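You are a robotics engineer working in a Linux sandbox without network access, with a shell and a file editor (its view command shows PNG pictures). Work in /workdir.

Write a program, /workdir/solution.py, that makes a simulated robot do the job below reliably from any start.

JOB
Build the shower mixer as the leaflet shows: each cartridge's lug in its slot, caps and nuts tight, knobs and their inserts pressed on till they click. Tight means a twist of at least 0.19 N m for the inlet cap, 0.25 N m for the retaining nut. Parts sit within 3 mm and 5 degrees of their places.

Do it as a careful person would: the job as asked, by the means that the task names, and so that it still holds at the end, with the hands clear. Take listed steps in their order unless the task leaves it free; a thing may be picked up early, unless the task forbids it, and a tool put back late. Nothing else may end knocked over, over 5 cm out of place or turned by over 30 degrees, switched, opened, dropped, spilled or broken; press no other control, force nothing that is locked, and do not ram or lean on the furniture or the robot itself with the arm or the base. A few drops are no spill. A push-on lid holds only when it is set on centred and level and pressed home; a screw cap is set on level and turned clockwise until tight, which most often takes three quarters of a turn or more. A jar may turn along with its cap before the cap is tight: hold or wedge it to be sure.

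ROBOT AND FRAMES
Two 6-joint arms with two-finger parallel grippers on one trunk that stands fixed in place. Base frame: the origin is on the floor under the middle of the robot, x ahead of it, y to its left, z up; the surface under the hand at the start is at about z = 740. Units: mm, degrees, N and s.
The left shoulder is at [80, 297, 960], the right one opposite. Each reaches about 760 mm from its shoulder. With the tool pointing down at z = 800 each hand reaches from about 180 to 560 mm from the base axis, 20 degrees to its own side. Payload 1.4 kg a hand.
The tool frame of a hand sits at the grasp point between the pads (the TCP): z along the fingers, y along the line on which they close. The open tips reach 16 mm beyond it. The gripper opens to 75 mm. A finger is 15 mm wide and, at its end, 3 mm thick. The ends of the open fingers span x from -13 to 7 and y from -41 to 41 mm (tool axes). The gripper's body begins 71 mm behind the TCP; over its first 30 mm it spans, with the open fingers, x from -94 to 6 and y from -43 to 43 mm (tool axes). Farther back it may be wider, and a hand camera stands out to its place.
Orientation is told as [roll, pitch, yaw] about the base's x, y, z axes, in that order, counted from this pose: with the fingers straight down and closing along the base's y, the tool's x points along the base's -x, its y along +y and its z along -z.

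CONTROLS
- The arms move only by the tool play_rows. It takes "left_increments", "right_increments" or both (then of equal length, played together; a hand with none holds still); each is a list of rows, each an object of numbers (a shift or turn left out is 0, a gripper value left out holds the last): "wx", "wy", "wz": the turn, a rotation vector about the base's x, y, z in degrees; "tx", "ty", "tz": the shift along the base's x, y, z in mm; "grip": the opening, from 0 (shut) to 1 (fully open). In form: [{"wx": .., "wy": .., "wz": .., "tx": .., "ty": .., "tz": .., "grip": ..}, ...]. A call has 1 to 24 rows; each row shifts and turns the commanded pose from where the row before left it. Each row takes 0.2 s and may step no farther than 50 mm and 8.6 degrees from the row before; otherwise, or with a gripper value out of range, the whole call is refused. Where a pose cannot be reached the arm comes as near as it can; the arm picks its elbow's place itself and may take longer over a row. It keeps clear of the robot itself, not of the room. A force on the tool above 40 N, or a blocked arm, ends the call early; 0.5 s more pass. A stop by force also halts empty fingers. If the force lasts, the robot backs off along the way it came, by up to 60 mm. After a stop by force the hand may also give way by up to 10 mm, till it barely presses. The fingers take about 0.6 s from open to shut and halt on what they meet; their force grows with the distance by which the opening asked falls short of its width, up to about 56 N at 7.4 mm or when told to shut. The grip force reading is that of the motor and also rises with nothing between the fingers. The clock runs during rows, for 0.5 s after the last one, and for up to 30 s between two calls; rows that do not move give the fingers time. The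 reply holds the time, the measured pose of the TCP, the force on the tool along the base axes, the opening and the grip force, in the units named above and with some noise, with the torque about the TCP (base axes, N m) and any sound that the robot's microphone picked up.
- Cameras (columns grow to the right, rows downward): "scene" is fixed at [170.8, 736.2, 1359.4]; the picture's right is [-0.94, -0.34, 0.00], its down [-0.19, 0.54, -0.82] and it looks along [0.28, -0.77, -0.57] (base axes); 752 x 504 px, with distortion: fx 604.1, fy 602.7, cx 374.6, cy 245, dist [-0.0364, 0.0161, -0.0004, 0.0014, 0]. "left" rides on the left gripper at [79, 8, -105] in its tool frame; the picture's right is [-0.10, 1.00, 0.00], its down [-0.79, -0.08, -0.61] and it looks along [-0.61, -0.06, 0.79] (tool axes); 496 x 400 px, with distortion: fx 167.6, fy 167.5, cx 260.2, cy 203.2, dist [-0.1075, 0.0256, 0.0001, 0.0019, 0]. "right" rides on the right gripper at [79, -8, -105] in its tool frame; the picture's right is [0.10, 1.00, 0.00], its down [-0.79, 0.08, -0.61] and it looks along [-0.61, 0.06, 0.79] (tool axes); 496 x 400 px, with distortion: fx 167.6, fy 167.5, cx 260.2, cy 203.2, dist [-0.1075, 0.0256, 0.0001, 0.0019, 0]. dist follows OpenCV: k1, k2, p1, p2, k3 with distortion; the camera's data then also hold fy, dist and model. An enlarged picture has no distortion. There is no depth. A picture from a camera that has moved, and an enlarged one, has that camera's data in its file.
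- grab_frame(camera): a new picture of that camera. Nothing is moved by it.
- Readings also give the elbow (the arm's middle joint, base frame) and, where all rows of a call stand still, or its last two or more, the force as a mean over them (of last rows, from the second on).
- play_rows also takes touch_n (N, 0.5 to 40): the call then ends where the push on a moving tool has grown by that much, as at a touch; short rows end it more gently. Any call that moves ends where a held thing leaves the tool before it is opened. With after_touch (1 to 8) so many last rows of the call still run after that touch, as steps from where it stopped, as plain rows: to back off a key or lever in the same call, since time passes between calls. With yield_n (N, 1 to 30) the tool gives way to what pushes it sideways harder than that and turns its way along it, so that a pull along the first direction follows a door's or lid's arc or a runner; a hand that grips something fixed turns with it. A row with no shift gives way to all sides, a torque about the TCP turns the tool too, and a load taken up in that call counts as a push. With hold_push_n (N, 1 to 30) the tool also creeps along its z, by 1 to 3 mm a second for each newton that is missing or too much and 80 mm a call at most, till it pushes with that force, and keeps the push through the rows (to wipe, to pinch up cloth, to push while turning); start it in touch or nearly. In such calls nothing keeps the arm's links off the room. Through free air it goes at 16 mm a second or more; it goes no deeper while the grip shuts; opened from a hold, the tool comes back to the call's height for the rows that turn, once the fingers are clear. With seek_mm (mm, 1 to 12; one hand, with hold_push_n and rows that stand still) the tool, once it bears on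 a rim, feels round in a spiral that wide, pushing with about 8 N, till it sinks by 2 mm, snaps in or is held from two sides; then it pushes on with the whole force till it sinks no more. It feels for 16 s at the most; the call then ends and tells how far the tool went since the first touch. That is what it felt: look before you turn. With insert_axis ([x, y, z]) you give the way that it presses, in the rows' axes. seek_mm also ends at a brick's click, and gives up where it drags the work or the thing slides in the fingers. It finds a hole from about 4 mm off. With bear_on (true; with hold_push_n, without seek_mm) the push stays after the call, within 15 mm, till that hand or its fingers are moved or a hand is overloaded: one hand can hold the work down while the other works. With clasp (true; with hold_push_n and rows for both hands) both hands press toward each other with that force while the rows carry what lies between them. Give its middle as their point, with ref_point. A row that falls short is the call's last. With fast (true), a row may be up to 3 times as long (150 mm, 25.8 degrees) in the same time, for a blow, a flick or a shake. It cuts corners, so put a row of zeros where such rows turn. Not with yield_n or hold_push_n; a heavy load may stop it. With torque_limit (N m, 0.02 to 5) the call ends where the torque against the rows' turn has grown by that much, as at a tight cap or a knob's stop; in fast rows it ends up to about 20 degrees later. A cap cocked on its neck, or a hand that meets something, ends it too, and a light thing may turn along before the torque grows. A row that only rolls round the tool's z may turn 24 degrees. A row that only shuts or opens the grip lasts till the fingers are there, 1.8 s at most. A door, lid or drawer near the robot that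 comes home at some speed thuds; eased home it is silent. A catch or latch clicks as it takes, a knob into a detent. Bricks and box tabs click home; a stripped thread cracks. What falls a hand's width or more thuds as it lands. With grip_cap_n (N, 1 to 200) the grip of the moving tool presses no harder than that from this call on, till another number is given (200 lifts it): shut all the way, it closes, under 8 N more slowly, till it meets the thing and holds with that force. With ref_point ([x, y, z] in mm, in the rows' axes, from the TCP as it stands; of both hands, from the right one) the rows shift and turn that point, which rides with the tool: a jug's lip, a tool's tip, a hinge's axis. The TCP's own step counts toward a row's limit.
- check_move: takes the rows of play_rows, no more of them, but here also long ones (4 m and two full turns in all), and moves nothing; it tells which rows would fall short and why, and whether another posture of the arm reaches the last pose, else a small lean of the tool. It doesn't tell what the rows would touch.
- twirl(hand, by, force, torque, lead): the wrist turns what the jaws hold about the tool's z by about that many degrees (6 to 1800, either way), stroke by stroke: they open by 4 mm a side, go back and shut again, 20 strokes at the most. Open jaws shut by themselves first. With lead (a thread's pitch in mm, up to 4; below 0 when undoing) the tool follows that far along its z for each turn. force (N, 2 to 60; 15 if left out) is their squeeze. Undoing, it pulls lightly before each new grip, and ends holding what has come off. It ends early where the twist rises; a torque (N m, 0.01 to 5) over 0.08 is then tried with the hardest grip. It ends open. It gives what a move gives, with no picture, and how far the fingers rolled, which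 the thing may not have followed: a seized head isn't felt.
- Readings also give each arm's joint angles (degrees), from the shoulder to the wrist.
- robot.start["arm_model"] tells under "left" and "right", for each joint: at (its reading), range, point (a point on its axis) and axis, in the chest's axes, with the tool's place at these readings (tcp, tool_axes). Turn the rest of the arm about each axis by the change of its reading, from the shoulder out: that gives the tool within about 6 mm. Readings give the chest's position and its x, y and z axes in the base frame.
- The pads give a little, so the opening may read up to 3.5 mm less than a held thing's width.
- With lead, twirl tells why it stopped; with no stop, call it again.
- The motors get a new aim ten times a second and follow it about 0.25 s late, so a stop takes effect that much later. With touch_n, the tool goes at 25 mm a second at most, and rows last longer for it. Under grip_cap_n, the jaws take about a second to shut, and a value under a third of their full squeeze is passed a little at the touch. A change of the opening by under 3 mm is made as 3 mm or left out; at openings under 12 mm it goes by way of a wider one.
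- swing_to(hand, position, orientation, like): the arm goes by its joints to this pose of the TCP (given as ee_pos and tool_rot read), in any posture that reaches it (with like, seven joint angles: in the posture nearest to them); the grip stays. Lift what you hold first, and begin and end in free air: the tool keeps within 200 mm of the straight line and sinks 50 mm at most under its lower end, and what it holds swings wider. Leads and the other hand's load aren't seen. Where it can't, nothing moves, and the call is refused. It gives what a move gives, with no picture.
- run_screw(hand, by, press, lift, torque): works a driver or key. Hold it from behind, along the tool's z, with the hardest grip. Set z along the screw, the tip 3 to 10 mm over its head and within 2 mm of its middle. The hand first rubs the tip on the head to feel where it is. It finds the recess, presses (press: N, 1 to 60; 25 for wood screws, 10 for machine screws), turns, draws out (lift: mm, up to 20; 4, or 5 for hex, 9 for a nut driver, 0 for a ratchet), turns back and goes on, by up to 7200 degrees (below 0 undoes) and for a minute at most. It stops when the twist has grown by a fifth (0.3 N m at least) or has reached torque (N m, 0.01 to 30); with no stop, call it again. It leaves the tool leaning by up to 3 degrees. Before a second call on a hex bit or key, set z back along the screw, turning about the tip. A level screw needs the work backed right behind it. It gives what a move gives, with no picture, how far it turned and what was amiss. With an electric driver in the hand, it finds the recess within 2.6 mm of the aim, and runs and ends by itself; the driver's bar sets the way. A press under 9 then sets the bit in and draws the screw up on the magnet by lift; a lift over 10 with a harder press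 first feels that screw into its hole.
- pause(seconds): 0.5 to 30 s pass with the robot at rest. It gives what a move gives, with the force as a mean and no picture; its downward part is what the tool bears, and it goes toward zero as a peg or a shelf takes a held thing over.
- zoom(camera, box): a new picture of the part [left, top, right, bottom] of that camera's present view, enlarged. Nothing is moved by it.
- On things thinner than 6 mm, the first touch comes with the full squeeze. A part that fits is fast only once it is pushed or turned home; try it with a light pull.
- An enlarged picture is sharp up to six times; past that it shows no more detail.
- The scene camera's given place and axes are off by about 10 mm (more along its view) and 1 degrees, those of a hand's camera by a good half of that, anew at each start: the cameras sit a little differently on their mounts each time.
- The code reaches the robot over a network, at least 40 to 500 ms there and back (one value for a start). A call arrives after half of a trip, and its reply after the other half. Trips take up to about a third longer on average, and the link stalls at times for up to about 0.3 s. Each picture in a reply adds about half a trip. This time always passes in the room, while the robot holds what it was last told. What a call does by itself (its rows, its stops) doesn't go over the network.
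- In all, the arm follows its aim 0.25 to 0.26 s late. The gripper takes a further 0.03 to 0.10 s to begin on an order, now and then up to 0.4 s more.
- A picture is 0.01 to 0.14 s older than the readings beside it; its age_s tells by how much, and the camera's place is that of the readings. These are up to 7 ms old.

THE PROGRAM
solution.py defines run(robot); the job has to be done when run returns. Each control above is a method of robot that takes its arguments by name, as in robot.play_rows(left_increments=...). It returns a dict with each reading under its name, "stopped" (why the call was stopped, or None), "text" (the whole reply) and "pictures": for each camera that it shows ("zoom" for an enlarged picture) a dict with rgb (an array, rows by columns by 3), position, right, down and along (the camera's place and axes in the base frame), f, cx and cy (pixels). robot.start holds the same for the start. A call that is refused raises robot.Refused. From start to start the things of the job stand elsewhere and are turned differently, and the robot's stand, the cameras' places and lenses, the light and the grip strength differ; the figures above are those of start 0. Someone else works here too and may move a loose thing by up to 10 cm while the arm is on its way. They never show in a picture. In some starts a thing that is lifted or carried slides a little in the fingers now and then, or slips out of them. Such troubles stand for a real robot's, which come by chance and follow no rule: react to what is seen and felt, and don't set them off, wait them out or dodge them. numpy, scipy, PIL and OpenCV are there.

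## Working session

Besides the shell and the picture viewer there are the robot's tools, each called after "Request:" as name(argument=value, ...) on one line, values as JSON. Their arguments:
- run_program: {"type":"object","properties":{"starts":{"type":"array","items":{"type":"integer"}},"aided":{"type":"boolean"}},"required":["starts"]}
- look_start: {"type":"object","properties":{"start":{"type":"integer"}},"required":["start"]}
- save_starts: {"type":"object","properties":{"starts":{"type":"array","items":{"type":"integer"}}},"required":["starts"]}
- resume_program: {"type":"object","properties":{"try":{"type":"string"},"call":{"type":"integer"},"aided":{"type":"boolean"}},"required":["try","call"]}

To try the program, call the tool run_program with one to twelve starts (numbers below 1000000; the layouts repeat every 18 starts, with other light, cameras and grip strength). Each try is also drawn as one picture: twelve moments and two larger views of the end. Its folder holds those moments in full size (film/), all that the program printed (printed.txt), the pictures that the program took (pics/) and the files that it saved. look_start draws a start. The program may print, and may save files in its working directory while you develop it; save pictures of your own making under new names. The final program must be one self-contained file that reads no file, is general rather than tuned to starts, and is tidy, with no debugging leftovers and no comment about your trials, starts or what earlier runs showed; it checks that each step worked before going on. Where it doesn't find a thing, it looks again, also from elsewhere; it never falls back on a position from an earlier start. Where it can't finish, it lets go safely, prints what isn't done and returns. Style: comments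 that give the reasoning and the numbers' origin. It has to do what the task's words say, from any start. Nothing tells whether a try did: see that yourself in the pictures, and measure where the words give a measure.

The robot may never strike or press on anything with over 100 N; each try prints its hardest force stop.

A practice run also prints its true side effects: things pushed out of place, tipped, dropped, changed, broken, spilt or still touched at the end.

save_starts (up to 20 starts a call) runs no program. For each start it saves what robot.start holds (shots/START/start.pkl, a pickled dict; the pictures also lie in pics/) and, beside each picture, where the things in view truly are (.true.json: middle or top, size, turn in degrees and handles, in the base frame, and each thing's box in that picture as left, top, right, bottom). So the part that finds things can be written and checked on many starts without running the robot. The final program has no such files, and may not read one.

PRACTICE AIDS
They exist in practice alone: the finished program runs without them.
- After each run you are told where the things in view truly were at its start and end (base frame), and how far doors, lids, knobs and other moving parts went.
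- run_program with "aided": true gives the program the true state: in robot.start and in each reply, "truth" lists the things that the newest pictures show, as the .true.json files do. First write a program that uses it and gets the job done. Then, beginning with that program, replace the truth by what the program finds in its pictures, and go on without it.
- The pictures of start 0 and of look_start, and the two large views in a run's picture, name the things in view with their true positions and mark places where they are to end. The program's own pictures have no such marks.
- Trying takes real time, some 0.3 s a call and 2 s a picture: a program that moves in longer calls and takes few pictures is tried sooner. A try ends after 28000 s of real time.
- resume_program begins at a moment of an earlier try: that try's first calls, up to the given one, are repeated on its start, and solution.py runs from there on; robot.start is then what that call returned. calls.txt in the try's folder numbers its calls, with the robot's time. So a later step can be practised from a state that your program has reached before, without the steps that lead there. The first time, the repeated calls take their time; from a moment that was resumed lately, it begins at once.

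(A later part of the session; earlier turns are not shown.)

```bash
cd /workdir && cat src/08_job.py; cat dev/build.sh; cat dev/dbg.py
```

```text
# ---------------------------------------------------------------------------------------------
# The job.
# ---------------------------------------------------------------------------------------------

class Job(Fitter):

    @staticmethod
    def in_the_inlet(picture, step):
        """Finds a valve or filter, which has sunk too far to show edges, by the brass it hides."""
        eye, best, found = picture.camera.p, 0.03 if step.kind is VALVE else 0.33, None
        mouth = np.mgrid[-11:11:0.4, -11:11:0.4, 0:1].reshape(3, -1).T
        radii = np.linalg.norm(mouth, axis=1)
        mouth, radii = mouth[radii < 10.4] + step.at(INLET_TOP), radii[radii < 10.4]
        plastic = picture.tints_at(mouth)[:, :2].sum(1) < 0.1       # brass is far redder than blue
        ends = mouth + 0.3 * (mouth - eye) * (radii < INLET_BORE)[:, None]      # on down the bore
        for z in np.arange(step.seat - 1, INLET_TOP, 0.5):
            part = Part(step.kind, Pose(step.at(z)))
            score = np.sum(2.0 * plastic[shape_of([part]).hides(ends, eye)] - 1) / len(mouth)
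            if score > best:
                # The dark gap round it makes it seem a millimetre higher than it is.
                best, found = score, Part(step.kind, Pose(step.at(z - 1)))
        log(' depth', best, found and found.pose.p, truth(step))  #D
        return found

    def inspect(self, step):
        """Looks how the part sits on its place. Gives it, or None if it is not there."""
        nearer = self.hands[int(step.y < 0)]
        first = nearer if step.kind is VALVE else self.busy or nearer
        return self.look_on(first, step, 0) or self.look_on(nearer, step, 25 * nearer.outward)

    def look_on(self, hand, step, turn):
        kind = step.kind
        top = step.rim + kind.height if abs(step.y) > 50 else max(step.seat + kind.height, STEM_TOP) + 15
        height = 205 if kind is VALVE else top + 15     # only a steep view sees down the inlet
        hand.open(max(kind.opening, 45))
        self.travel(hand, hand.within_reach(
            grasp_pose(step.at(0), height, hand.heading(step.at(0)) + turn, 28)))
        swept = shape_of([Part(kind, Pose(step.at(z))) for z in (step.seat, step.rim)], edges=False)
        picture = self.fix(hand, self.surroundings(step.at(step.seat + 15), kind)
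                           + (kind in (THERMOSTAT, DIVERTER, VALVE)) * 25 * EZ,
                           None if kind in (VALVE, FILTER) else swept)
        stash(picture, hand, 'inspect', step=STEPS.index(step), truth=truth(step), fitted=[(p.pose.p, p.pose.R) for p in self.fitted])  #D
        if kind in (VALVE, FILTER):
            return self.in_the_inlet(picture, step)
        mixer, best = self.mixer(), (0.0, None)
        for z in np.linspace(step.seat, step.rim, int((step.rim - step.seat) / 4) + 2):
            fit = Fit([picture], kind.shape, Pose(step.at(z)), spread_of((0.4, 0.4, 2), (3, 3, 0.5)),
                      step.at(z + kind.height / 2), mixer).search().refine()
            part = Part(kind, fit.pose)
            colour = 1 if kind in (THERMOSTAT, DIVERTER, SLEEVE) else colour_match(picture, part, mixer)
            if fit.support * colour > best[0]:
                best = (fit.support * colour, part)
        log(' inspect', best[0], best[1] and best[1].pose.p - step.at(step.seat), best[1] and tilt_of(best[1].pose), truth(step))  #D
        snap(picture, [(kind.shape, best[1].pose)] if best[1] else [], 'inspect %.2f' % best[0])  #D
        return best[1] if best[0] > SURE else None

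    def nudge(self, step, part):
        """Taps down, with the shut fingers, a loosely fitting part that has stuck on its way."""
        kind = step.kind
        points = corners_of((0, -70, 9), (0, 70, 9)) if kind is PLATE else kind.patch
        points = part.pose(kind.patch * (2.1, 2.1, 1) if kind is SLEEVE else points)
        point, over = points[points[:, 2].argmax()], 4
        if kind in (VALVE, FILTER):     # from as high as it can stand, to flush with the rim
            point, over = step.at(INLET_TOP), kind.height + 2
        hand = min(self.hands, key=lambda hand: np.linalg.norm(point - hand.stand(FOOT[hand.side])))
        lean = next((lean for lean in range(25, 47, 3) if hand.reaches(
            hand.angles_for(grasp_pose(point, 0, hand.heading(point), lean)), 38)), 47)
        axes = tool_axes(hand.heading(point), lean)
        touch = Pose(point - axes @ (7, 0, 16), axes)
        hand.play_rows([{"grip": 0.0}], grip_cap_n=10)
        self.travel(hand, touch.shifted((over + 12) * EZ))
        hand.steer(touch.shifted(over * EZ), (0.8, 0.8, 2))
        hand.slide(touch.shifted(-2 * EZ), step=2)
        turns = np.r_[0:-16:-3, -15:16:3] * (kind in (VALVE, FILTER))
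        hand.push([hand.tool.moved(np.r_[0, 0, 0, 0, 0, turn], point) for turn in turns], 4, point)
        self.rise(hand, 30)

    def bring(self, step):
        """Fetches a part and sets it on. Tells whether it clicked."""
        move = self.fetch(step)
        hand, kind, clicked = move.hand, step.kind, False
        centre = self.set_on(hand, step, move.last)
        if kind in LUG_TOP:
            self.press(hand, step, centre, step.seat + LUG_HEIGHT + 4, PUSHES[:4])
        elif kind in CLICKING:
            clicked = self.press(hand, step, centre, step.seat)
        elif step.twist:
            # The thread is started before the fingers let go.
            self.swing(hand, centre + (step.rim - 8) * EZ, move.last - 25, rest=1, torque_limit=0.3)
            log(' started', hand.load_pose.p - centre, truth(step))  #D
        elif kind in (VALVE, FILTER):
            self.drop_in(hand, kind)
        elif kind is not PLATE:
            self.lower(hand, step, centre)
        top = hand.load_pose.p[2] + kind.height
        self.let_go(hand, kind, max(top, STEM_TOP) if abs(step.y) < 50 else top)
        return clicked

    def finish(self, step, part):
        """Works on a part that is on its place but not yet home. Tells whether it is made fast."""
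        if step.twist:
            return self.tighten(step, part)
        if step.kind in CLICKING:
            hand, lean, first, last = self.plan_turning(part)
            self.take_hold(hand, part, (first + last) / 2, lean)
            self.press(hand, step, part.pose.p * (1, 1, 0), step.seat, PUSHES[2:])
            self.let_go(hand, step.kind, step.rim + step.kind.height)
            return True
        if step.kind in LUG_TOP:
            self.seat_cartridge(step, part)
        else:
            self.nudge(step, part)
        return False

    def recover(self):
        """Gets the working hand empty and clear after a trouble."""
        hand = self.busy
        if hand.load and hand.width > hand.load.kind.width - 5:
            self.rise(hand, 45)
            spot = self.free_spot(hand)
            self.put_down(hand, spot, hand.heading(spot))
        else:
            hand.load = None
            hand.open(hand.width + 16)
            self.rise(hand, 50)

    def free_spot(self, hand):
        spots = np.mgrid[-230:-80:15, -200:201:15, 0:1].reshape(3, -1).T.astype(float)
        free = np.minimum(self.obstacles().distance(spots + 5 * EZ), 70)
        return spots[np.argmax(free - np.linalg.norm(spots - hand.stand((400, hand.outward * 80, 740)), axis=1) / 8)]

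    def do(self, step):
        part, fast, reason = None, False, "it did not go home"
        for attempt in range(8):
            if attempt == 4: return give_up(self, step, part)  #D
            try:
                fast = self.finish(step, part) if part else self.bring(step)
            except Trouble as trouble:
                log('TROUBLE', trouble, truth(step))  #D
                reason = str(trouble)
                self.recover()
            part = self.inspect(step)
            if part and (fast or not (step.twist or step.kind in CLICKING)):
                slack = 12 if step.kind is VALVE else 1.7
                if part.pose.p[2] < step.seat + slack and tilt_of(part.pose) < 4:
                    self.fitted.append(part)
                    return
        raise Trouble(reason)

    def build(self):
        pictures = []
        for hand in self.get_ready():
            pictures += self.scan(hand)
        self.take_stock(pictures)
        self.carry_on()

    def carry_on(self):
        for step in STEPS[len(self.fitted):]:
            checkpoint(self)  #D
            if step.kind is THERMOSTAT:
                with suppress(Moved):
                    self.clear_behind()
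            self.do(step)
        self.park(self.busy)


CLICKING = (HEAT_KNOB, FLOW_KNOB, RED_INSERT, BLUE_INSERT)


def run(robot):
    return dev_run(robot)  #D
    job = Job(robot)
    job.build()


#!/bin/bash
# dev build: build.sh [checkpoints...]; final build: build.sh final. EXP=name adds dev/exp_name.py
cd /workdir
if [ "$1" = final ]; then cat src/0*.py | grep -v '#D$' > solution.py
else cat src/0*.py dev/dbg.py > solution.py; [ -n "$EXP" ] && cat dev/exp_$EXP.py >> solution.py
  r=""; for a in "$@"; do r="$r /workdir/$a"; done; echo "RESUME = '$r'" >> solution.py; fi
python3 -m py_compile solution.py && echo built


# ---- development hooks (never part of the final program)
import pickle, time, sys, types
LOG = open('log.txt', 'w'); T0 = time.process_time(); RESUME = STOP = None
class G: robot = None; shots = 0; miss = False; stash = 0
def log(*a):
    print(*[np.round(np.asarray(x, float), 2).tolist() if isinstance(x, (np.ndarray, float, np.floating)) else x for x in a], file=LOG, flush=True)
class Spy:
    def __init__(s, robot): s.robot, s.start, s.n, s.last, s.t, s.Refused = robot, robot.start, 0, [], 0, robot.Refused
    def __getattr__(s, name):
        def call(**k):
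            s.n += 1; r = getattr(s.robot, name)(**k); s.t = r.get('time_s', s.t)
            if name == 'play_rows':
                fr, names = sys._getframe(1), []
                while fr and len(names) < 7: names.append(fr.f_code.co_name); fr = fr.f_back
                with open('trace.pkl', 'ab') as f: pickle.dump((s.n, names, k, {a: v for a, v in r.items() if a not in ('pictures', 'truth', 'text')}), f)
            if r.get('truth'): s.last = r['truth']
            odd = [l for l in r.get('text', '').split('\n') if 'heard' in l or 'short' in l or 'slid' in l or 'left the' in l]
            if odd: log('   TEXT', s.n, ' '.join(odd)[:250])
            return r
        return call
def spy(robot): G.robot = Spy(robot); return G.robot
def truth(step):
    c = [t for t in G.robot.last if t['name'] in step.kind.name]
    return 'T ' + ' '.join('%s/%s/%s' % ([int(t['centre'][0]), int(t['centre'][1]), t['foot_top_z'][0] - 740], t['yaw'], t['tilt']) for t in c if t['foot_top_z'][0] > 745 or t['tilt'] > 3)
def peek(hand, step):
    G.robot.zoom(camera=hand.side, box=[150, 120, 370, 300]); return truth(step)
def give_up(job, step, part):
    log('GIVE UP', step.kind.name, truth(step))
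    if sum(p.kind is step.kind for p in job.loose + job.fitted) >= sum(s.kind is step.kind for s in STEPS): job.loose.remove(next(p for p in job.loose if p.kind is step.kind))
    job.fitted.append(part or Part(step.kind, Pose(step.at(step.seat))))
def pick_ck(robot):
    def gap(path):
        d = pickle.load(open(path, 'rb')); return sum(np.linalg.norm(h['reading'][1] - robot.start[h['side'] + '_ee_pos']) for h in d['hands'])
    return min(RESUME.split(), key=gap)
def snap(pic, shapes, name):
    im = cv2.convertScaleAbs(np.ascontiguousarray(pic.rgb[:, :, ::-1]), alpha=1.3)
    for sh, pose in shapes:
        pts = pose(sh.edges(pose.inverse()(pic.camera.p), 1.5)[0])
        for u in pic.pixels(pts[pic.shows(pts)]): cv2.circle(im, (int(u[0] * 16), int(u[1] * 16)), 8, (255, 255, 0), -1, cv2.LINE_AA, 4)
    G.shots += 1; im = cv2.rotate(im, cv2.ROTATE_180); cv2.putText(im, '%d %s' % (G.shots, name), (4, 22), 0, .8, (0, 255, 0), 2, cv2.LINE_AA)
    cv2.imwrite('s%03d.jpg' % G.shots, im); log('    [s%d]' % G.shots)
def stash(p, h, tag, **extra):
    with open('stash.pkl', 'ab') as f:
        pickle.dump(dict(rgb=cv2.imencode('.png', p.rgb.astype(np.uint8))[1], f=p.f, cx=p.centre[0], cy=p.centre[1], cam=(p.camera.p, p.camera.R), tool=((p.camera @ h.mount.inverse()).p, (p.camera @ h.mount.inverse()).R), side=h.side, tag=tag, w=h.width, wood=p.wood, all=G.robot.last, **extra), f)
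def _pack(v):
    if isinstance(v, Pose): return ('@pose', v.p, v.R)
    if isinstance(v, Part): return ('@part', v.kind.name, v.pose.p, v.pose.R)
    if isinstance(v, list): return [_pack(x) for x in v]
    return v
def _unpack(v):
    if isinstance(v, tuple) and isinstance(v[0], str):
        return Pose(*v[1:]) if v[0] == '@pose' else Part(next(s.kind for s in STEPS if s.kind.name == v[1]), Pose(*v[2:]))
    return [_unpack(x) for x in v] if isinstance(v, list) else v
def checkpoint(job):
    k = len(job.fitted)
    pickle.dump(dict(n=G.robot.n, hands=[{a: _pack(v) for a, v in h.__dict__.items() if a != 'robot' and a != 'reply'} for h in job.hands], loose=_pack(job.loose), fitted=_pack(job.fitted), busy=job.busy and job.busy.side), open('ck%d.pkl' % k, 'wb'))
    if k == STOP: raise RuntimeError('dev stop')
    log('=== STEP', k, STEPS[k].kind.name, 'call', G.robot.n, 'time', G.robot.t, 'cpu', time.process_time() - T0)
def restore(path, robot=None):
    d = pickle.load(open(path, 'rb')); job = Job.__new__(Job); job.hands = []
    for st in d['hands']:
        h = Hand.__new__(Hand); h.__dict__.update({k: _unpack(v) for k, v in st.items()}); h.robot = robot; job.hands.append(h)
    job.loose, job.fitted = _unpack(d['loose']), _unpack(d['fitted']); job.busy = next((h for h in job.hands if h.side == d['busy']), None)
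    if robot: robot.n = d['n']
    return job
_do = Job.do
def _guarded(self, step):
    try: _do(self, step)
    except Exception:
        import traceback; log('CRASH', traceback.format_exc()[-700:]); G.crashes = getattr(G, 'crashes', 0) + 1
        if G.crashes > 3: raise
        with suppress(Exception): self.recover()
        give_up(self, step, None)
Job.do = _guarded
def dev_run(robot):
    robot = spy(robot)
    try:
        if robot.start['time_s'] > 5: restore(pick_ck(robot), robot).carry_on()
        else: Job(robot).build()
        log('ALL DONE', G.robot.n, G.robot.t)
    except Exception:
        import traceback; log('END', traceback.format_exc())
```

```bash
cd /workdir && cat src/03_models.py src/05_survey.py
```

```text
# ---------------------------------------------------------------------------------------------
# The mixer, its parts and the gripper, as measured in the cameras' pictures.
#
# All work is planned in the frame of the mixer's body: the origin is on the table under its
# middle, x points away from the robot, y toward the hot (red) side and z up.
# ---------------------------------------------------------------------------------------------

INLET_Y, INLET_TOP, INLET_BORE = 94.0, 55.8, 8.6
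SEAT_Y, SEAT_TOP = 37.0, 64.0
PIPE_CAP = np.array([-40.8, INLET_Y, 34.5])     # the red one; the blue one is its mirror image
WHOLE_BODY = corners_of((-50, -145, 0), (50, 145, 70))


def body_shape():
    body = Shape().box((-45.9, -135.8, 0), (49.3, 135.8, 15.8))
    body.box((-15, -109, 15.8), (15, 109, 22), edges=False)
    body.lathe([(9.95, -INLET_Y, INLET_Y)], at=(0, 0, PIPE_CAP[2]), axis=EY)
    for side in (1, -1):
        body.lathe([(13.4, 22, 50), (10.8, 50, INLET_TOP)], [(INLET_BORE, INLET_TOP)],
                   at=(0, side * INLET_Y, 0))
        body.lathe([(24.3, 26.7, 48.5), (18.85, 48.5, 56.4), (15.6, 56.4, SEAT_TOP)],
                   [(13.7, SEAT_TOP)], at=(0, side * SEAT_Y, 0))
        pipe = (0, side * INLET_Y, PIPE_CAP[2])
        body.lathe([(8.3, -45.9, -36.2)], at=pipe, axis=EX)
        body.lathe([(8, -36.2, -24), (12, -24, 0)], at=pipe, axis=EX, edges=False)
    return body


def furniture_shape():
    """What stands round the work: the leaning leaflet, and the higher table on the left."""
    leaflet = [(x, y, z) for y in (-215, 215) for x, z in ((104, 0), (250, 270), (320, 0))]
    return Shape().block(np.array(leaflet, float)).box((-55, 360, 0), (600, 900, 195), edges=False)


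def on_table(points, margin=0.0):
    """Whether points lie on the table's top, and neither under the body nor behind the leaflet."""
    x, y = points[..., 0], np.abs(points[..., 1])
    return ((x > -285 + margin) & (x < 190) & (y < 340 - margin)
            & ((np.abs(x - 2) > 48 + margin) | (y > 137 + margin))
            & ((x < 108 - margin) | (y > 205 + margin)))


class Kind:
    """A sort of part.

    steps: (radius, from, to) up its axis. marks: further circles (radius, at) that show.
    patch: a circle on it whose colour tells it from others, and colour: the ranges in which that
    patch's tints lie, over those of the table's wood. hold: how far above its foot the fingertips
    end, which is as low as leaves free what has to go into its place.
    """

    def __init__(self, name, steps, marks, patch, colour, hold, squeeze=200):
        self.name, self.shape = name, Shape().lathe(steps, marks)
        self.radius, self.height = max(step[0] for step in steps), max(steps[-1][2], patch[1])
        self.width = 2 * max(r for r, _, top in steps if top > hold)
        self.hold, self.squeeze, self.colour = hold, squeeze, np.array(colour)
        angles = np.arange(16)[:, None] * np.pi / 8
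        self.patch = patch[0] * (np.cos(angles) * EX + np.sin(angles) * EY) + patch[1] * EZ

    @property
    def opening(self):
        return self.width + 16

    def likeness(self, tints):
        """From 0 to 1. Shadows change the brightness far more than the hue."""
        beyond = np.maximum(np.maximum(self.colour[:, 0] - tints, tints - self.colour[:, 1]), 0)
        return np.exp(-0.5 * ((beyond / (0.08, 0.08, 0.3)) ** 2).sum(-1))


BRASS = (-0.1, 0.25), (0.3, 0.65), (-0.6, 0.9)
BLUE = (-0.75, -0.28), (-0.95, -0.45), (-0.8, 0.2)
INSERT = [(8.5, 0, 7), (13, 7, 13.3), (10.4, 13.3, 15.8)]

# The thin plastic of valve and filter gets about half of the full squeeze.
VALVE = Kind("check valve", [(8.05, 0.9, 14.3)], [(5.55, 15), (8.1, 4.05), (8.1, 5.55)],
             (3, 15), [(-1.2, -0.55), (0.1, 0.55), (-0.4, 0.4)], 8, squeeze=30)
FILTER = Kind("inlet filter", [(7.9, 0.65, 12.6)], [(6.4, 13.65)],
              (3, 13.65), [(-0.28, -0.1), (-0.28, -0.1), (-0.5, 0.3)], 7.5, squeeze=30)
CAP = Kind("inlet cap", [(14.7, 0, 19.25)], [(14.7, 6.75)], (8, 19.25), BRASS, 7)
THERMOSTAT = Kind("thermostatic cartridge", [(13, 0, 37.5), (7.8, 37.5, 42), (4.9, 42, 80)],
                  [(13, 3.1), (13, 5), (13, 24), (13, 26)], (13, 31), BRASS, 50)
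DIVERTER = Kind("diverter cartridge", [(13, 0, 26), (7.6, 26, 30.5), (4.9, 30.5, 68)],
                [(13, 4), (13, 5.7), (13, 13), (13, 14.7)], (13, 20), BLUE, 38)
NUT = Kind("retaining nut", [(19.1, 0, 12.65)], [(8.55, 12.65), (19.1, 6.7)], (14, 12.65), BRASS, 5)
RING = Kind("temperature stop ring", [(11.55, 0, 10.75)], [(5.9, 10.75)],
            (9, 10.75), [(-0.08, 0.15), (0.8, 1.8), (-0.1, 0.7)], 4)
SLEEVE = Kind("trim sleeve", [(24.5, 0, 25.8), (22.5, 25.8, 41.7)], [(20, 41.7)],
              (10, 41.7), [(-0.1, 0.1), (-0.1, 0.1), (-1.4, -0.4)], 28)
HEAT_KNOB = Kind("temperature knob", [(20.8, 0, 31.6)], [(10.4, 31.6), (20.8, 14.6), (20.8, 24.8)],
                 (15.5, 31.6), [(-0.25, 0.03), (-0.25, 0.03), (-0.45, 0.9)], 12)
FLOW_KNOB = Kind("flow knob", [(20.8, 0, 26)], [(10.4, 26)],
                 (15.5, 26), [(-0.22, -0.04), (-0.22, -0.04), (-1.4, -0.75)], 10)
RED_INSERT = Kind("red knob insert", INSERT, [],
                  (6, 15.8), [(0.65, 1.2), (-0.2, 0.05), (-1.1, -0.3)], 7.5)
BLUE_INSERT = Kind("blue knob insert", INSERT, [], (6, 15.8), BLUE, 7.5)

# The plate mirrors anything, so it has no colour. It is too long to span and too wide to reach
# across, and is held by the web between its holes, with a finger in each.
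PLATE = Kind("face plate", [(13.3, 0, 9)], [], (0, 9), [(-9, 9)] * 3, 5)
PLATE.shape, PLATE.radius = Shape().box((-30, -116, 0), (30, 116, 9)), 120
PLATE.shape.circles += [(np.array([0, y, 9]), EZ, 23.3) for y in (SEAT_Y, -SEAT_Y)]

# A finger, in the tool's frame but with y counted outward from its pad. The first six corners
# make the outline that its camera sees.
FINGER = np.array([(6.85, 20.6, -42.7), (7, 7.5, -11.3), (7, 2.7, 16), (7, -0.1, 16),
                   (-6.7, -0.1, 16), (-45.6, 1.7, -30), (-6.7, 2.7, 16), (7, 0, -71),
                   (7, 31, -60), (-80, 0, -71), (-80, 12, -71)])
FINGER_EDGES = np.array([(0, 1), (1, 2), (2, 6), (6, 5), (1, 5), (0, 5), (0, 8), (3, 4), (4, 5),
                         (5, 9), (8, 10), (3, 7)])


def gripper_shape(width):
    """The gripper, opened to `width`, in the tool's frame."""
    gripper = Shape().box((-94, -60, -200), (12, 60, -62), edges=False)
    for side in (1, -1):
        corners = (FINGER + EY * width / 2) * (1, side, 1)
        gripper.block(corners[1:8]).block(corners[[0, 1, 5, 7, 8, 9, 10]])
        gripper.lines += list(zip(corners[:5], corners[1:6]))
    return gripper


def hand_balls(width):
    """The hand as balls (x, y, z, radius) in the tool's frame, to keep it clear of things.

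    The camera's count 5 mm larger than they are, since its place on the hand is less sure.
    """
    finger = np.array([a + share * (b - a)
                       for a, b in FINGER[FINGER_EDGES]
                       for share in (0, 0.25, 0.5, 0.75)]) + EY * width / 2
    balls = [np.c_[finger * (1, side, 1), np.zeros(len(finger))] for side in (1, -1)]
    balls += [(x, y, -86, 19) for x in (-76, -44, -12) for y in (-26, 0, 26)]
    balls += [(-43, 0, -125, 33), (-43, 0, -170, 45), (-43, 0, -220, 50)]
    balls += [(10, 0, -128, 14), (35, 0, -124, 14), (60, 0, -120, 16), (86, 0, -114, 27)]
    return np.vstack(balls)


# ---------------------------------------------------------------------------------------------
# Finding the body and the loose parts.
# ---------------------------------------------------------------------------------------------

def guess_body(picture):
    """The body's rough pose: a row of brass on a bare board, a red cap and a blue cap before it."""
    tints = picture.tints() - np.median(picture.tints(), axis=(0, 1))
    brass = np.clip(tints[..., 1] / 0.5, 0, 1)
    red = np.clip((tints[..., 0] - np.maximum(tints[..., 1], 0)) / 0.5, 0, 1)
    blue = np.clip(-tints[..., 0] / 0.5, 0, 1)
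    brass, red, blue = (cv2.GaussianBlur(m, (0, 0), picture.f / 150) for m in (brass, red, blue))
    signs = [(brass, 1, [(0, y, 40) for y in np.linspace(-INLET_Y, INLET_Y, 11)]),
             (brass, -1, [(-40, y, 15) for y in (-60, 0, 60)] + [(0, -128, 15), (0, 128, 15)]),
             (red, 0.7, [PIPE_CAP]), (blue, 0.7, [PIPE_CAP * (1, -1, 1)])]
    grid = np.mgrid[400:700:4, -300:300:4, 0:1].reshape(3, -1).T
    best = (-np.inf, None)
    # The readings are still uncorrected here, so the height is in doubt too.
    for yaw, height in itertools.product(range(-24, 25, 4), (-30, 0, 30)):
        pose = Pose(height * EZ, rot(yaw * EZ))
        score = sum(weight * picture.sample(image, picture.pixels(pose(points)[:, None] + grid)).mean(0)
                    for image, weight, points in signs)
        if score.max() > best[0]:
            best = (score.max(), pose.shifted(grid[score.argmax()]))
    score, pose = best
    ray = pose(30 * EZ) - picture.camera.p
    return score, pose.shifted(-ray * pose.p[2] / ray[2])


def find_body(hand):
    """Makes the body's frame the hand's frame. Tells whether the body was found."""
    picture = hand.look(corners_of((460, -240, 30), (620, 200, 30)))
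    score, pose = guess_body(picture)
    if score < 0.7:
        return False
    hand.stand = pose.inverse() @ hand.stand
    body = body_shape()
    for tries in (5, 1):
        picture = hand.look(WHOLE_BODY)
        fit = hand.sight(picture, body, Pose(), 35 * EZ, tries=tries)
        hand.learn(fit)
    log('body', score, pose.p, fit.support)  #D
    return fit.support > 0.4


class Part:
    """A part and where it is."""

    def __init__(self, kind, pose):
        self.kind, self.pose = kind, pose

    def box(self, margin=0.0):
        """The corners of a box round it, to aim a picture at."""
        half = np.array([30, 116] if self.kind is PLATE else [self.kind.radius] * 2) + margin
        return self.pose(corners_of(np.r_[-half, 0], np.r_[half, self.kind.height]))


def shape_of(parts, edges=True):
    shape = Shape()
    for part in parts:
        shape.add(part.kind.shape, part.pose, edges)
    return shape


def on_foot(pose):
    """The pose, set exactly upright on the table."""
    return upright(pose.p * (1, 1, 0), yaw_of(pose))


SURE = 0.42     # a part's own edges rate 0.5 to 0.8; knots, shadows and other parts mostly less


def share_shown(picture, part, cover):
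    eye = picture.camera.p
    points = part.pose(part.kind.shape.edges(part.pose.inverse()(eye), 3)[0])
    return np.mean(picture.shows(points) & ~cover.hides(points, eye))


def in_view(picture, part, cover):
    """Whether enough of the part shows, and finely enough, to judge it."""
    return (share_shown(picture, part, cover) > (0.45 if part.kind is PLATE else 0.7)
            and picture.detail(part.pose.p) > 1.0)


def colour_match(picture, part, cover):
    eye, kind = picture.camera.p, part.kind
    points = part.pose(kind.patch[~kind.shape.hides(kind.patch, part.pose.inverse()(eye))])
    points = points[picture.shows(points) & ~cover.hides(points, eye)]
    if kind is PLATE or len(points) == 0:
        return float(kind is PLATE)
    return kind.likeness(np.median(picture.tints_at(points), axis=0))


def rate(picture, part, cover, doubt=2.0):
    """How sure it is that the part stands about there, by edges and colour, and just where."""
    fit = Fit([picture], part.kind.shape, part.pose, spread_of((doubt, doubt, 0.5), (0.5, 0.5, 2)),
              part.pose.p, cover).search().refine((2.5, 1.6, 1.1))
    return fit.support * colour_match(picture, Part(part.kind, fit.pose), cover), on_foot(fit.pose)


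def likely_spots(picture, kind, shape):
    """The three places on the table where the shape's edges show best, the colour being right."""
    cell, eye, found = 30, picture.camera.p, []
    centres = np.mgrid[-270:190:cell, -330:331:cell, 0:1].reshape(3, -1).T.astype(float)
    shifts = np.mgrid[-cell / 2:cell / 2:1.5, -cell / 2:cell / 2:1.5, 0:1].reshape(3, -1).T
    for centre in centres[picture.shows(centres + kind.height / 2 * EZ, -30)]:
        spots = centre + shifts
        patches = spots + kind.patch[np.argmax(kind.patch @ (eye - centre))]
        fits = on_table(spots, 6) & (kind.likeness(picture.tints_at(patches)) > 0.3)
        if fits.any() and picture.detail(centre) > 1.0:
            points, tangents = shape.edges(eye - centre, 4)
            scores = picture.place_scores(points + centre, tangents, shifts[fits])
            found.append((scores.max(), spots[fits][scores.argmax()]))
    spots = []
    for score, spot in sorted(found, key=lambda entry: -entry[0]):
        if score > 0.25 and all(np.linalg.norm(spot - other) > 12 for other in spots):
            spots.append(spot)
    return spots[:3]


def likely_poses(picture, kind):
    if kind is not PLATE:
        return [Pose(spot) for spot in likely_spots(picture, kind, kind.shape)]
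    # Find one of the plate's holes, then turn the plate about it till the rest fits too.
    hole = Shape()
    hole.circles.append((PLATE.height * EZ, EZ, PLATE.shape.circles[0][2]))
    points, tangents = PLATE.shape.edges(1e4 * EZ, 6)
    best = []
    for spot in likely_spots(picture, PLATE, hole)[:2]:
        poses = [upright(spot, yaw) @ Pose(SEAT_Y * EY) for yaw in np.arange(0, 360, 1.5)]
        scores = [picture.place_scores(pose(points), tangents @ pose.R.T, np.zeros((1, 3)))[0]
                  for pose in poses]
        best.append(poses[int(np.argmax(scores))])
    return best


def identify(pictures, wanted, known, cover):
    """Finds parts of the kinds wanted standing on the table, beside those that are known.

    A template also fits pieces of other things, but seldom from two sides. So each candidate is
    rated in all pictures that show it, and of two rivals the one that explains more edges wins.
    """
    rated = []
    for picture, kind in itertools.product(pictures, dict.fromkeys(wanted)):
        for pose in likely_poses(picture, kind):
            part = Part(kind, pose)
            if (any(other.kind is kind and np.linalg.norm(other.pose.p - pose.p) < 5
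                    for _, other, _ in rated) or not in_view(picture, part, cover)):
                continue
            sure, part.pose = rate(picture, part, cover)
            if sure > SURE:
                views = [(view.detail(pose.p) ** 2, rate(view, part, cover, 3)[0])
                         for view in pictures if view is not picture and in_view(view, part, cover)]
                weights, rates = zip((picture.detail(pose.p) ** 2, sure), *views)
                sure = np.average(rates, weights=weights)
                length = len(kind.shape.edges(picture.camera.p - pose.p, 2)[0])
                rated.append(((sure - SURE + 0.08) * np.sqrt(length), part, picture.camera.p))
                part.sure = sure  #D
    chosen, wanted = [], list(wanted)
    for evidence, part, eye in sorted(rated, key=lambda entry: -entry[0]):
        others = shape_of(known + chosen)
        room = 10 if part.kind is PLATE else part.kind.radius - 3
        if (evidence > 0 and part.kind in wanted and others.distance(part.pose([4 * EZ]))[0] > room
                and not others.hides(part.pose([part.kind.patch.mean(0)]), eye)[0]):
            chosen.append(part)
            wanted.remove(part.kind)
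    return chosen
```

```bash
cd /workdir && cat src/04_hand.py
```

```text
# ---------------------------------------------------------------------------------------------
# A hand: what its readings truly mean, and how to get it somewhere.
# ---------------------------------------------------------------------------------------------

FULL_WIDTH, FINGERTIP = 75.0, 16 * EZ
ROW_SHIFT, ROW_TURN, CALL_ROWS = 45.0, 8.0, 24      # a little inside play_rows' limits
ROW_KEYS = ("tx", "ty", "tz", "wx", "wy", "wz")
# Turned faster than this a row, a joint swings on for seconds, by far more than it reads.
JOINT_STEP = 5.0
# How far each joint trails its command through friction, in degrees.
JOINT_LAG = np.array([0.18, 0.9, 0.65, 0.45, 0.33, 0.3])
# The joints' stiffness in N m a degree (80 and 10 N m a radian), from their give under load.
STIFFNESS = np.radians([80, 80, 80, 10, 10, 10])
# The play in the joints, in degrees, and over how much joint travel it changes.
SLACK, SLACK_MEMORY = np.array([0.15, 0.2, 0.2, 0.3, 0.35, 0.35]), 15.0


class Trouble(Exception):
    """A step did not go as it should."""


def camera_of(picture):
    axes = np.array([picture["right"], picture["down"], picture["along"]]).T
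    return Pose(picture["position"], Rotation.from_matrix(axes).as_matrix())


class Hand:
    """One arm with its gripper and camera.

    The readings are off by centimetres and degrees, so a Kalman filter learns their errors from
    every look at something known: an offset, a sag under gravity and a slack for each joint,
    and where the robot stands in the body's frame. `tool` and all goals are in that frame.
    """

    def __init__(self, robot, side):
        self.robot, self.side = robot, side
        self.outward = 1 if side == "left" else -1
        self.lens, self.wood = robot.start["pictures"][side], np.zeros(3)
        self._read(robot.start)
        self.command = self.reading
        self.load, self.held = None, None       # the part in the fingers, and its pose in the tool
        self.given_mount = self.mount = self.reading.inverse() @ camera_of(self.lens)
        ranges = np.array(robot.start["arm_model"][side]["range"])[[0, 1, 3, 4, 5, 6]]
        self.limits = ranges - 90.0 * (np.arange(6) == 4)[:, None]
        self.stand = Pose((0, 0, -740))     # the base frame in the body's frame
        self.errors = np.zeros(24)
        self.slack_at = self.angles
        self.doubt = self.first_doubt()

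    def first_doubt(self):
        """The joints may be off by degrees, but together leave the fingertips within millimetres."""
        information = np.diag(1 / np.r_[[3.0] * 6, [0.6] * 6, SLACK, 25, 25, 3, 0.4, 0.4, 4] ** 2)
        for p, yaw, lean in (((350, 300, 950), 0, 0), ((550, 100, 800), -30, 30)):
            pose = Pose(p * np.array([1, self.outward, 1]), tool_axes(self.outward * yaw, lean))
            q = arm_angles(self.side, pose)
            slopes = np.array([self.true_tool(q, e / 100).p - self.true_tool(q).p
                               for e in np.eye(24)[:12]]) * 100
            information[:12, :12] += slopes @ slopes.T / 7.0 ** 2
        return np.linalg.inv(information)

    def _read(self, reply):
        side = self.side
        turn = Rotation.from_euler("xyz", reply[side + "_tool_rot"], degrees=True).as_matrix()
        self.reading = Pose(reply[side + "_ee_pos"], turn @ TOOL_DOWN)
        self.width = reply[side + "_width"]
        self.force = np.array(reply[side + "_wrist_force"])
        self.torque = np.array(reply[side + "_torque"])

    @property
    def angles(self):
        return arm_angles(self.side, self.reading)

    @property
    def lag(self):
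        """How far each joint's command is ahead of its reading."""
        return arm_angles(self.side, self.command) - self.angles

    # From readings to the truth and back.

    def _slack_kept(self, q):
        return np.exp(-np.abs(q - self.slack_at).max() / SLACK_MEMORY)

    def true_tool(self, q, errors=None):
        offset, sag, slack, stand = (self.errors if errors is None else errors).reshape(4, 6)
        points, axes, tool = arm_chain(self.side, q)
        # Rough weights in N (upper arm, forearm, wrist, hand) and how many joints carry each.
        loads = [((points[1] + points[2]) / 2, 10, 2), ((points[2] + points[3]) / 2, 10, 3),
                 (points[3], 4, 4), (points[4], 4, 5), (points[4] + 70 * tool.R[:, 2], 7, 6)]
        torque = np.zeros(6)
        for centre, weight, joints in loads:
            arm, axis = (centre - points[:joints]) / 1000, axes[:joints]
            torque[:joints] += weight * (arm[:, 0] * axis[:, 1] - arm[:, 1] * axis[:, 0])
        tool = arm_chain(self.side, q + offset + sag * torque + slack * self._slack_kept(q))[2]
        return (self.stand @ tool).moved(stand, np.zeros(3))

    @property
    def tool(self):
        return self.true_tool(self.angles)

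    def angles_for(self, goal):
        """The joint readings at which the tool truly is at the goal."""
        to_base = self.stand.inverse()
        reading = wanted = to_base @ goal
        for _ in range(3):
            q = arm_angles(self.side, reading)
            reading = arm_chain(self.side, q)[2] @ (to_base @ self.true_tool(q)).inverse() @ wanted
        return arm_angles(self.side, reading)

    def reaches(self, q, bend=24.0):
        """Whether the joints have room to correct there. A straighter elbow is hard to steer."""
        return (q[2] > ELBOW_STRAIGHT + bend
                and np.all((q > self.limits[:, 0] + 5) & (q < self.limits[:, 1] - 5)))

    def inward(self, point):
        """The level direction from a point toward the arm's foot."""
        return unit((self.stand(FOOT[self.side]) - point) * (1, 1, 0))

    def heading(self, point):
        """The tool's yaw at which it reaches straight out to a point."""
        x, y, _ = -self.inward(point)
        return np.degrees(np.arctan2(y, x))

    def within_reach(self, pose):
        """The pose, drawn toward the arm's foot as far as is needed to reach it."""
        for _ in range(100):
            if self.angles_for(pose)[2] > ELBOW_STRAIGHT + 22:
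                break
            pose = pose.shifted(4 * self.inward(pose.p))
        return pose

    def carrying(self, foot, yaw):
        """The tool's pose at which what it holds stands upright there."""
        return upright(foot, yaw) @ self.held.inverse()

    @property
    def load_pose(self):
        return self.tool @ self.held

    # Looking.

    def _zoom(self, local):
        """An enlarged picture that just holds these points, given in the camera's frame."""
        lens = self.lens
        flat = local[:, :2] / np.maximum(local[:, 2], 0.5 * np.abs(local[:, :2]).max(1))[:, None]
        r2 = (flat * flat).sum(1, keepdims=True)
        uv = lens["f"] * flat * (1 + lens["dist"][0] * r2 + lens["dist"][1] * r2 * r2)
        uv += (lens["cx"], lens["cy"])
        size = np.array(lens["rgb"].shape[1::-1])
        half = size / 2 * np.clip((np.ptp(uv, axis=0) / size).max(), 1 / 6, 1)
        middle = np.clip((uv.min(0) + uv.max(0)) / 2, half, size - half)
        box = [int(round(v)) for v in np.r_[middle - half, middle + half]]
        data = self.robot.zoom(camera=self.side, box=box)["pictures"]["zoom"]
        self.reading = camera_of(data) @ self.given_mount.inverse()
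        fingers = Shape().add(gripper_shape(self.width), self.mount.inverse(), edges=False)
        return Picture(data, self.tool @ self.mount, fingers, self.wood)

    def look(self, points):
        """A picture of these points, with its camera placed in the body's frame."""
        return self._zoom((self.tool @ self.mount).inverse()(points))

    def view_from(self, tool):
        """A blank picture with the camera's whole view from a pose, to judge what would show."""
        fingers = Shape().add(gripper_shape(self.width), self.mount.inverse(), edges=False)
        return Picture(self.lens, tool @ self.mount, fingers)

    def find_camera(self):
        """Finds how the camera sits on the gripper, from the outline of the fingers."""
        self.mount, covariance = self.given_mount, spread_of(7, 0.7)
        for width, reach in ((FULL_WIDTH, 62), (24.0, 34)):
            self.open(width)
            tips = corners_of((-10, -reach, -5), (20, reach, 30))
            picture = self._zoom(self.mount.inverse()(tips))
            picture.camera, picture.fingers = self.mount, Shape()
            fit = Fit([picture], gripper_shape(self.width), Pose(), covariance, self.mount.p)
            fit.search(5 if width == FULL_WIDTH else 1).refine((8, 5, 3, 2, 1.2))
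            self.mount = fit.pose.inverse() @ self.mount
            covariance = np.linalg.inv(fit.prior + fit.information) + spread_of(0.3, 0.1)
        self.open(FULL_WIDTH)
        log('camera', fit.support, self.given_mount.twist_to(self.mount))  #D
        return fit.support

    def sight(self, picture, shape, pose, pivot, own=0.0, tries=1, cover=None):
        """Fits a shape to a picture taken from where the hand is.

        `own` is the covariance of the shape's pose about the pivot; the camera's is added to it.
        """
        q = self.angles
        kept = np.ones(24)
        kept[12:18] = self._slack_kept(q)
        self.errors, self.doubt = self.errors * kept, self.doubt * np.outer(kept, kept)
        self.doubt[12:18, 12:18] += np.diag(SLACK ** 2 * (1 - kept[12:18] ** 2))
        self.slack_at = q
        # An error of the hand shows as the opposite twist of what it sees.
        tool, at = self.true_tool(q), Pose(pivot)
        slopes = 100 * np.array([at.twist_to(tool @ self.true_tool(q, self.errors + e / 100).inverse() @ at)
                                 for e in np.eye(24)]).T
        # Blur and highlights make a shape look turned, the more so from afar.
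        distance = np.linalg.norm(at.p - picture.camera.p)
        covariance = slopes @ self.doubt @ slopes.T + own + spread_of(distance / 700, distance / 600)
        fit = Fit([picture], shape, pose, covariance, at.p, cover)
        fit.gain = self.doubt @ slopes.T @ fit.prior
        return fit.search(tries).refine((7, 4, 2.5, 1.6, 1.1) if tries > 1 else (4, 2.5, 1.6, 1.1))

    def learn(self, fit):
        """Takes over the share of a fit's twist that is the hand's error. Gives the shape's pose."""
        before = self.tool
        left = np.linalg.inv(fit.prior + fit.information)
        self.errors = self.errors + fit.gain @ fit.twist
        self.doubt = self.doubt - fit.gain @ (fit.covariance - left) @ fit.gain.T
        change = self.tool @ before.inverse()
        for picture in fit.pictures:
            picture.camera = change @ picture.camera
        return change @ fit.pose

    # Moving.

    def play(self, commands=(), rest=0, **options):
        """Plays commanded base-frame poses, then rows that stand still. Gives why it stopped."""
        rows = []
        for command in commands:
            twist = self.command.twist_to(command)
            count = int(max(np.linalg.norm(twist[:3]) / ROW_SHIFT,
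                            np.linalg.norm(twist[3:]) / ROW_TURN)) + 1
            rows += [dict(zip(ROW_KEYS, map(float, twist / count)))] * count
            self.command = command
        return self.play_rows(rows + [{}] * rest, **options)

    def play_rows(self, rows, **options):
        for first in range(0, len(rows), CALL_ROWS):
            self.reply = self.robot.play_rows(
                **{self.side + "_increments": rows[first:first + CALL_ROWS]}, **options)
            self._read(self.reply)
            if self.reply["stopped"]:
                log('  STOP', self.side, self.reply["stopped"], self.force, self.torque)  #D
                self.command = self.reading
                return self.reply["stopped"]
        return None

    def play_angles(self, path, rest=0, **options):
        return self.play([arm_chain(self.side, q)[2] for q in path], rest, **options)

    def take_up_sag(self, lag):
        """In free air: counts what lies between reading and command, beyond this lag, as sag.

        Rows are increments, so shifting the command that is kept here cancels the sag.
        """
        self.command = arm_chain(self.side, self.angles + lag)[2]

    def open(self, width, **options):
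        self.play_rows([{"grip": float(np.clip(width / FULL_WIDTH, 0, 1))}], **options)

    def shut(self, kind):
        """Grips. The pads give a little, so the opening reads up to 3.5 mm less than the part."""
        self.play_rows([{"grip": 0.0}], grip_cap_n=kind.squeeze)
        return -5 < self.width - kind.width < 3

    def route(self, goals):
        """The tool's poses on a way through the goals that sweeps round the arm's foot."""
        foot = self.stand(FOOT[self.side])
        poses, here = [], self.tool
        for goal in goals:
            a, b = here.p - foot, goal.p - foot
            sweep = wrap(np.degrees(np.arctan2(b[1], b[0]) - np.arctan2(a[1], a[0])))
            twist = here.twist_to(goal.moved(np.r_[0, 0, 0, 0, 0, -sweep], foot))
            whole = here.twist_to(goal)
            count = int(max(np.linalg.norm(whole[:3]) / 38, np.linalg.norm(whole[3:]) / 7)) + 1
            poses += [here.moved(share * twist).moved(np.r_[0, 0, 0, 0, 0, share * sweep], foot)
                      for share in np.arange(1, count + 1) / count]
            here = goal
        return poses

    def go(self, *goals):
        """Moves through free air, to within about a centimetre."""
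        corners, path = [self.angles] + [self.angles_for(pose) for pose in self.route(goals)], []
        for a, b in zip(corners, corners[1:]):
            path += list(np.linspace(a, b, int(np.abs(b - a).max() / JOINT_STEP) + 2)[1:])
        lag = np.zeros(6)
        for change in np.diff([corners[0], *path], axis=0):
            lag = np.clip(lag + change, -JOINT_LAG, JOINT_LAG)
        if self.play_angles(path, rest=2):
            raise Trouble(f"the {self.side} arm was stopped on its way")
        self.take_up_sag(lag)

    def rates(self, tip):
        """How a point of the tool moves for a degree of each joint."""
        q = self.angles
        return 10 * np.array([self.true_tool(q + e / 10)(tip) - self.true_tool(q)(tip) for e in np.eye(6)])

    def inch(self, change):
        """Turns joints by small angles in free air, rather too little than too far.

        A joint first has to cross its friction; one that has stuck is wound up further. The
        others are unwound, or the jerk would shake them loose.
        """
        q, lag, way = self.angles, self.lag, np.sign(change)
        ahead = np.where(way, way * np.maximum(way * lag, 0.8 * JOINT_LAG) + 0.85 * change, 0.3 * lag)
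        rows = int(np.abs(ahead - lag).max() / 2) + 2
        if self.play_angles(q + np.linspace(lag, ahead, rows)[1:], rest=1):
            raise Trouble(f"the {self.side} arm was stopped on its way")
        moved = (self.angles - q) * way > 0.4
        self.take_up_sag(np.where(moved, (self.lag + way * JOINT_LAG) / 2, self.lag))

    def steer(self, goal, within=(0.8, 0.8, 1.2), tip=FINGERTIP, line=EZ):
        """Corrects by the readings till a point of the tool lies on a line through its goal.

        `within` are the errors allowed along the arm's reach, across it and in height. The big
        joints slip in jerks of a millimetre or two, so the last of the error is left to the
        wrist, at the cost of a degree of tilt.
        """
        inward, line = self.inward(goal(tip)), line / line[2]
        for tries in range(20):
            within = np.array(within) * (1.1 if tries > 5 else 1)
            miss, rates = goal(tip) - self.tool(tip), self.rates(tip)
            askew = np.linalg.norm(self.tool.twist_to(goal)[3:])
            off = np.abs(np.linalg.solve(np.c_[inward, np.cross(EZ, inward), line], miss)) > within
            if not off.any() and askew < 2:
                log('   steered', tries, miss, askew)  #D
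                return
            pitch, swing, left = np.linalg.solve(np.c_[rates[3], rates[4], line], miss)
            wrist = np.array([0, 0, 0, pitch * off[0], swing * off[1], 0])
            if off[:2].any() and abs(left if off[0] else miss[2]) < within[2] \
                    and np.abs(wrist).max() < 1 and askew < 1.8:
                self.inch(wrist)
            elif askew < 1.2:
                arm = np.linalg.solve(rates[:3].T, miss)
                self.inch(np.r_[arm * (np.abs(arm) * np.linalg.norm(rates[:3], axis=1) > 0.9), 0, 0, 0])
            else:
                self.inch(self.angles_for(goal) - self.angles)
        log('   UNSTEERED', miss, askew)  #D
        if np.linalg.norm(goal(tip) - self.tool(tip)) > 8:
            raise Trouble(f"the {self.side} arm does not get where it is sent")

    def sweep(self, tip, down, path):
        """Lowers a point of the tool, then drags it about with a push of a few newtons.

        The shoulder alone lowers it, so on an arc that friction cannot bend. The wrist, which is
        soft and gives way where it is held, carries it along the path: (outward, aside, down).
        """
        rates, inward = self.rates(tip), self.inward(self.tool(tip))
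        start = self.angles + 0.3 * self.lag
        start[1] = self.angles[1] + JOINT_LAG[1]
        lowered = start + np.eye(6)[1] * down / -rates[1][2]
        dragged = np.tile(lowered, (len(path), 1))
        dragged[:, [1, 3, 4]] += np.linalg.solve(
            rates[[1, 3, 4]].T, np.c_[-inward, np.cross(inward, EZ), -EZ] @ np.transpose(path)).T
        self.play_angles([*np.linspace(start, lowered, int(down / 2.5) + 2), *dragged], rest=1)

    def follow(self, poses, **options):
        """Moves through close poses, each joint's command running ahead by its lag."""
        path = np.array([self.angles_for(pose) for pose in poses])
        ways = np.diff(path, axis=0) * min(len(path) - 1, 5)
        return self.play_angles(path[1:] + JOINT_LAG * np.clip(ways / 0.2, -1, 1), **options)

    def slide(self, goal, step=4.0, **options):
        """Moves straight and slowly."""
        here = self.tool
        twist = here.twist_to(goal)
        count = int(max(np.linalg.norm(twist[:3]) / step, np.linalg.norm(twist[3:]) / 7)) + 1
        return self.follow([here.moved(twist * k / count) for k in range(count + 1)], **options)

    def push(self, poses, force, point):
        """Presses straight down at a point while the tool passes through the poses.

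        A command far below would slide the soft arm sideways. Instead each joint is wound up by
        just the torque that this force and its friction ask of it. The force is taken off again within the call,
        since an arm that ends a call short of its command counts as blocked.
        """
        rise, fall = np.linspace(0, force, 7)[1:], np.linspace(force, 0, 5)[1:]
        poses = [poses[0]] * len(rise) + list(poses) + [poses[-1]] * len(fall)
        forces = np.r_[rise, [force] * (len(poses) - len(rise) - len(fall)), fall]
        path = []
        for pose, newtons in zip(poses, forces):
            q = self.angles_for(pose)
            points, axes, tool = arm_chain(self.side, q)
            to_base = tool @ pose.inverse()
            moments = np.cross((to_base(point) - points) / 1000, -newtons * to_base.R[:, 2])
            windup = (axes * moments).sum(1) / STIFFNESS
            path.append(q + windup + np.clip(windup, -JOINT_LAG, JOINT_LAG))
        return self.play_angles(path, rest=1)
```

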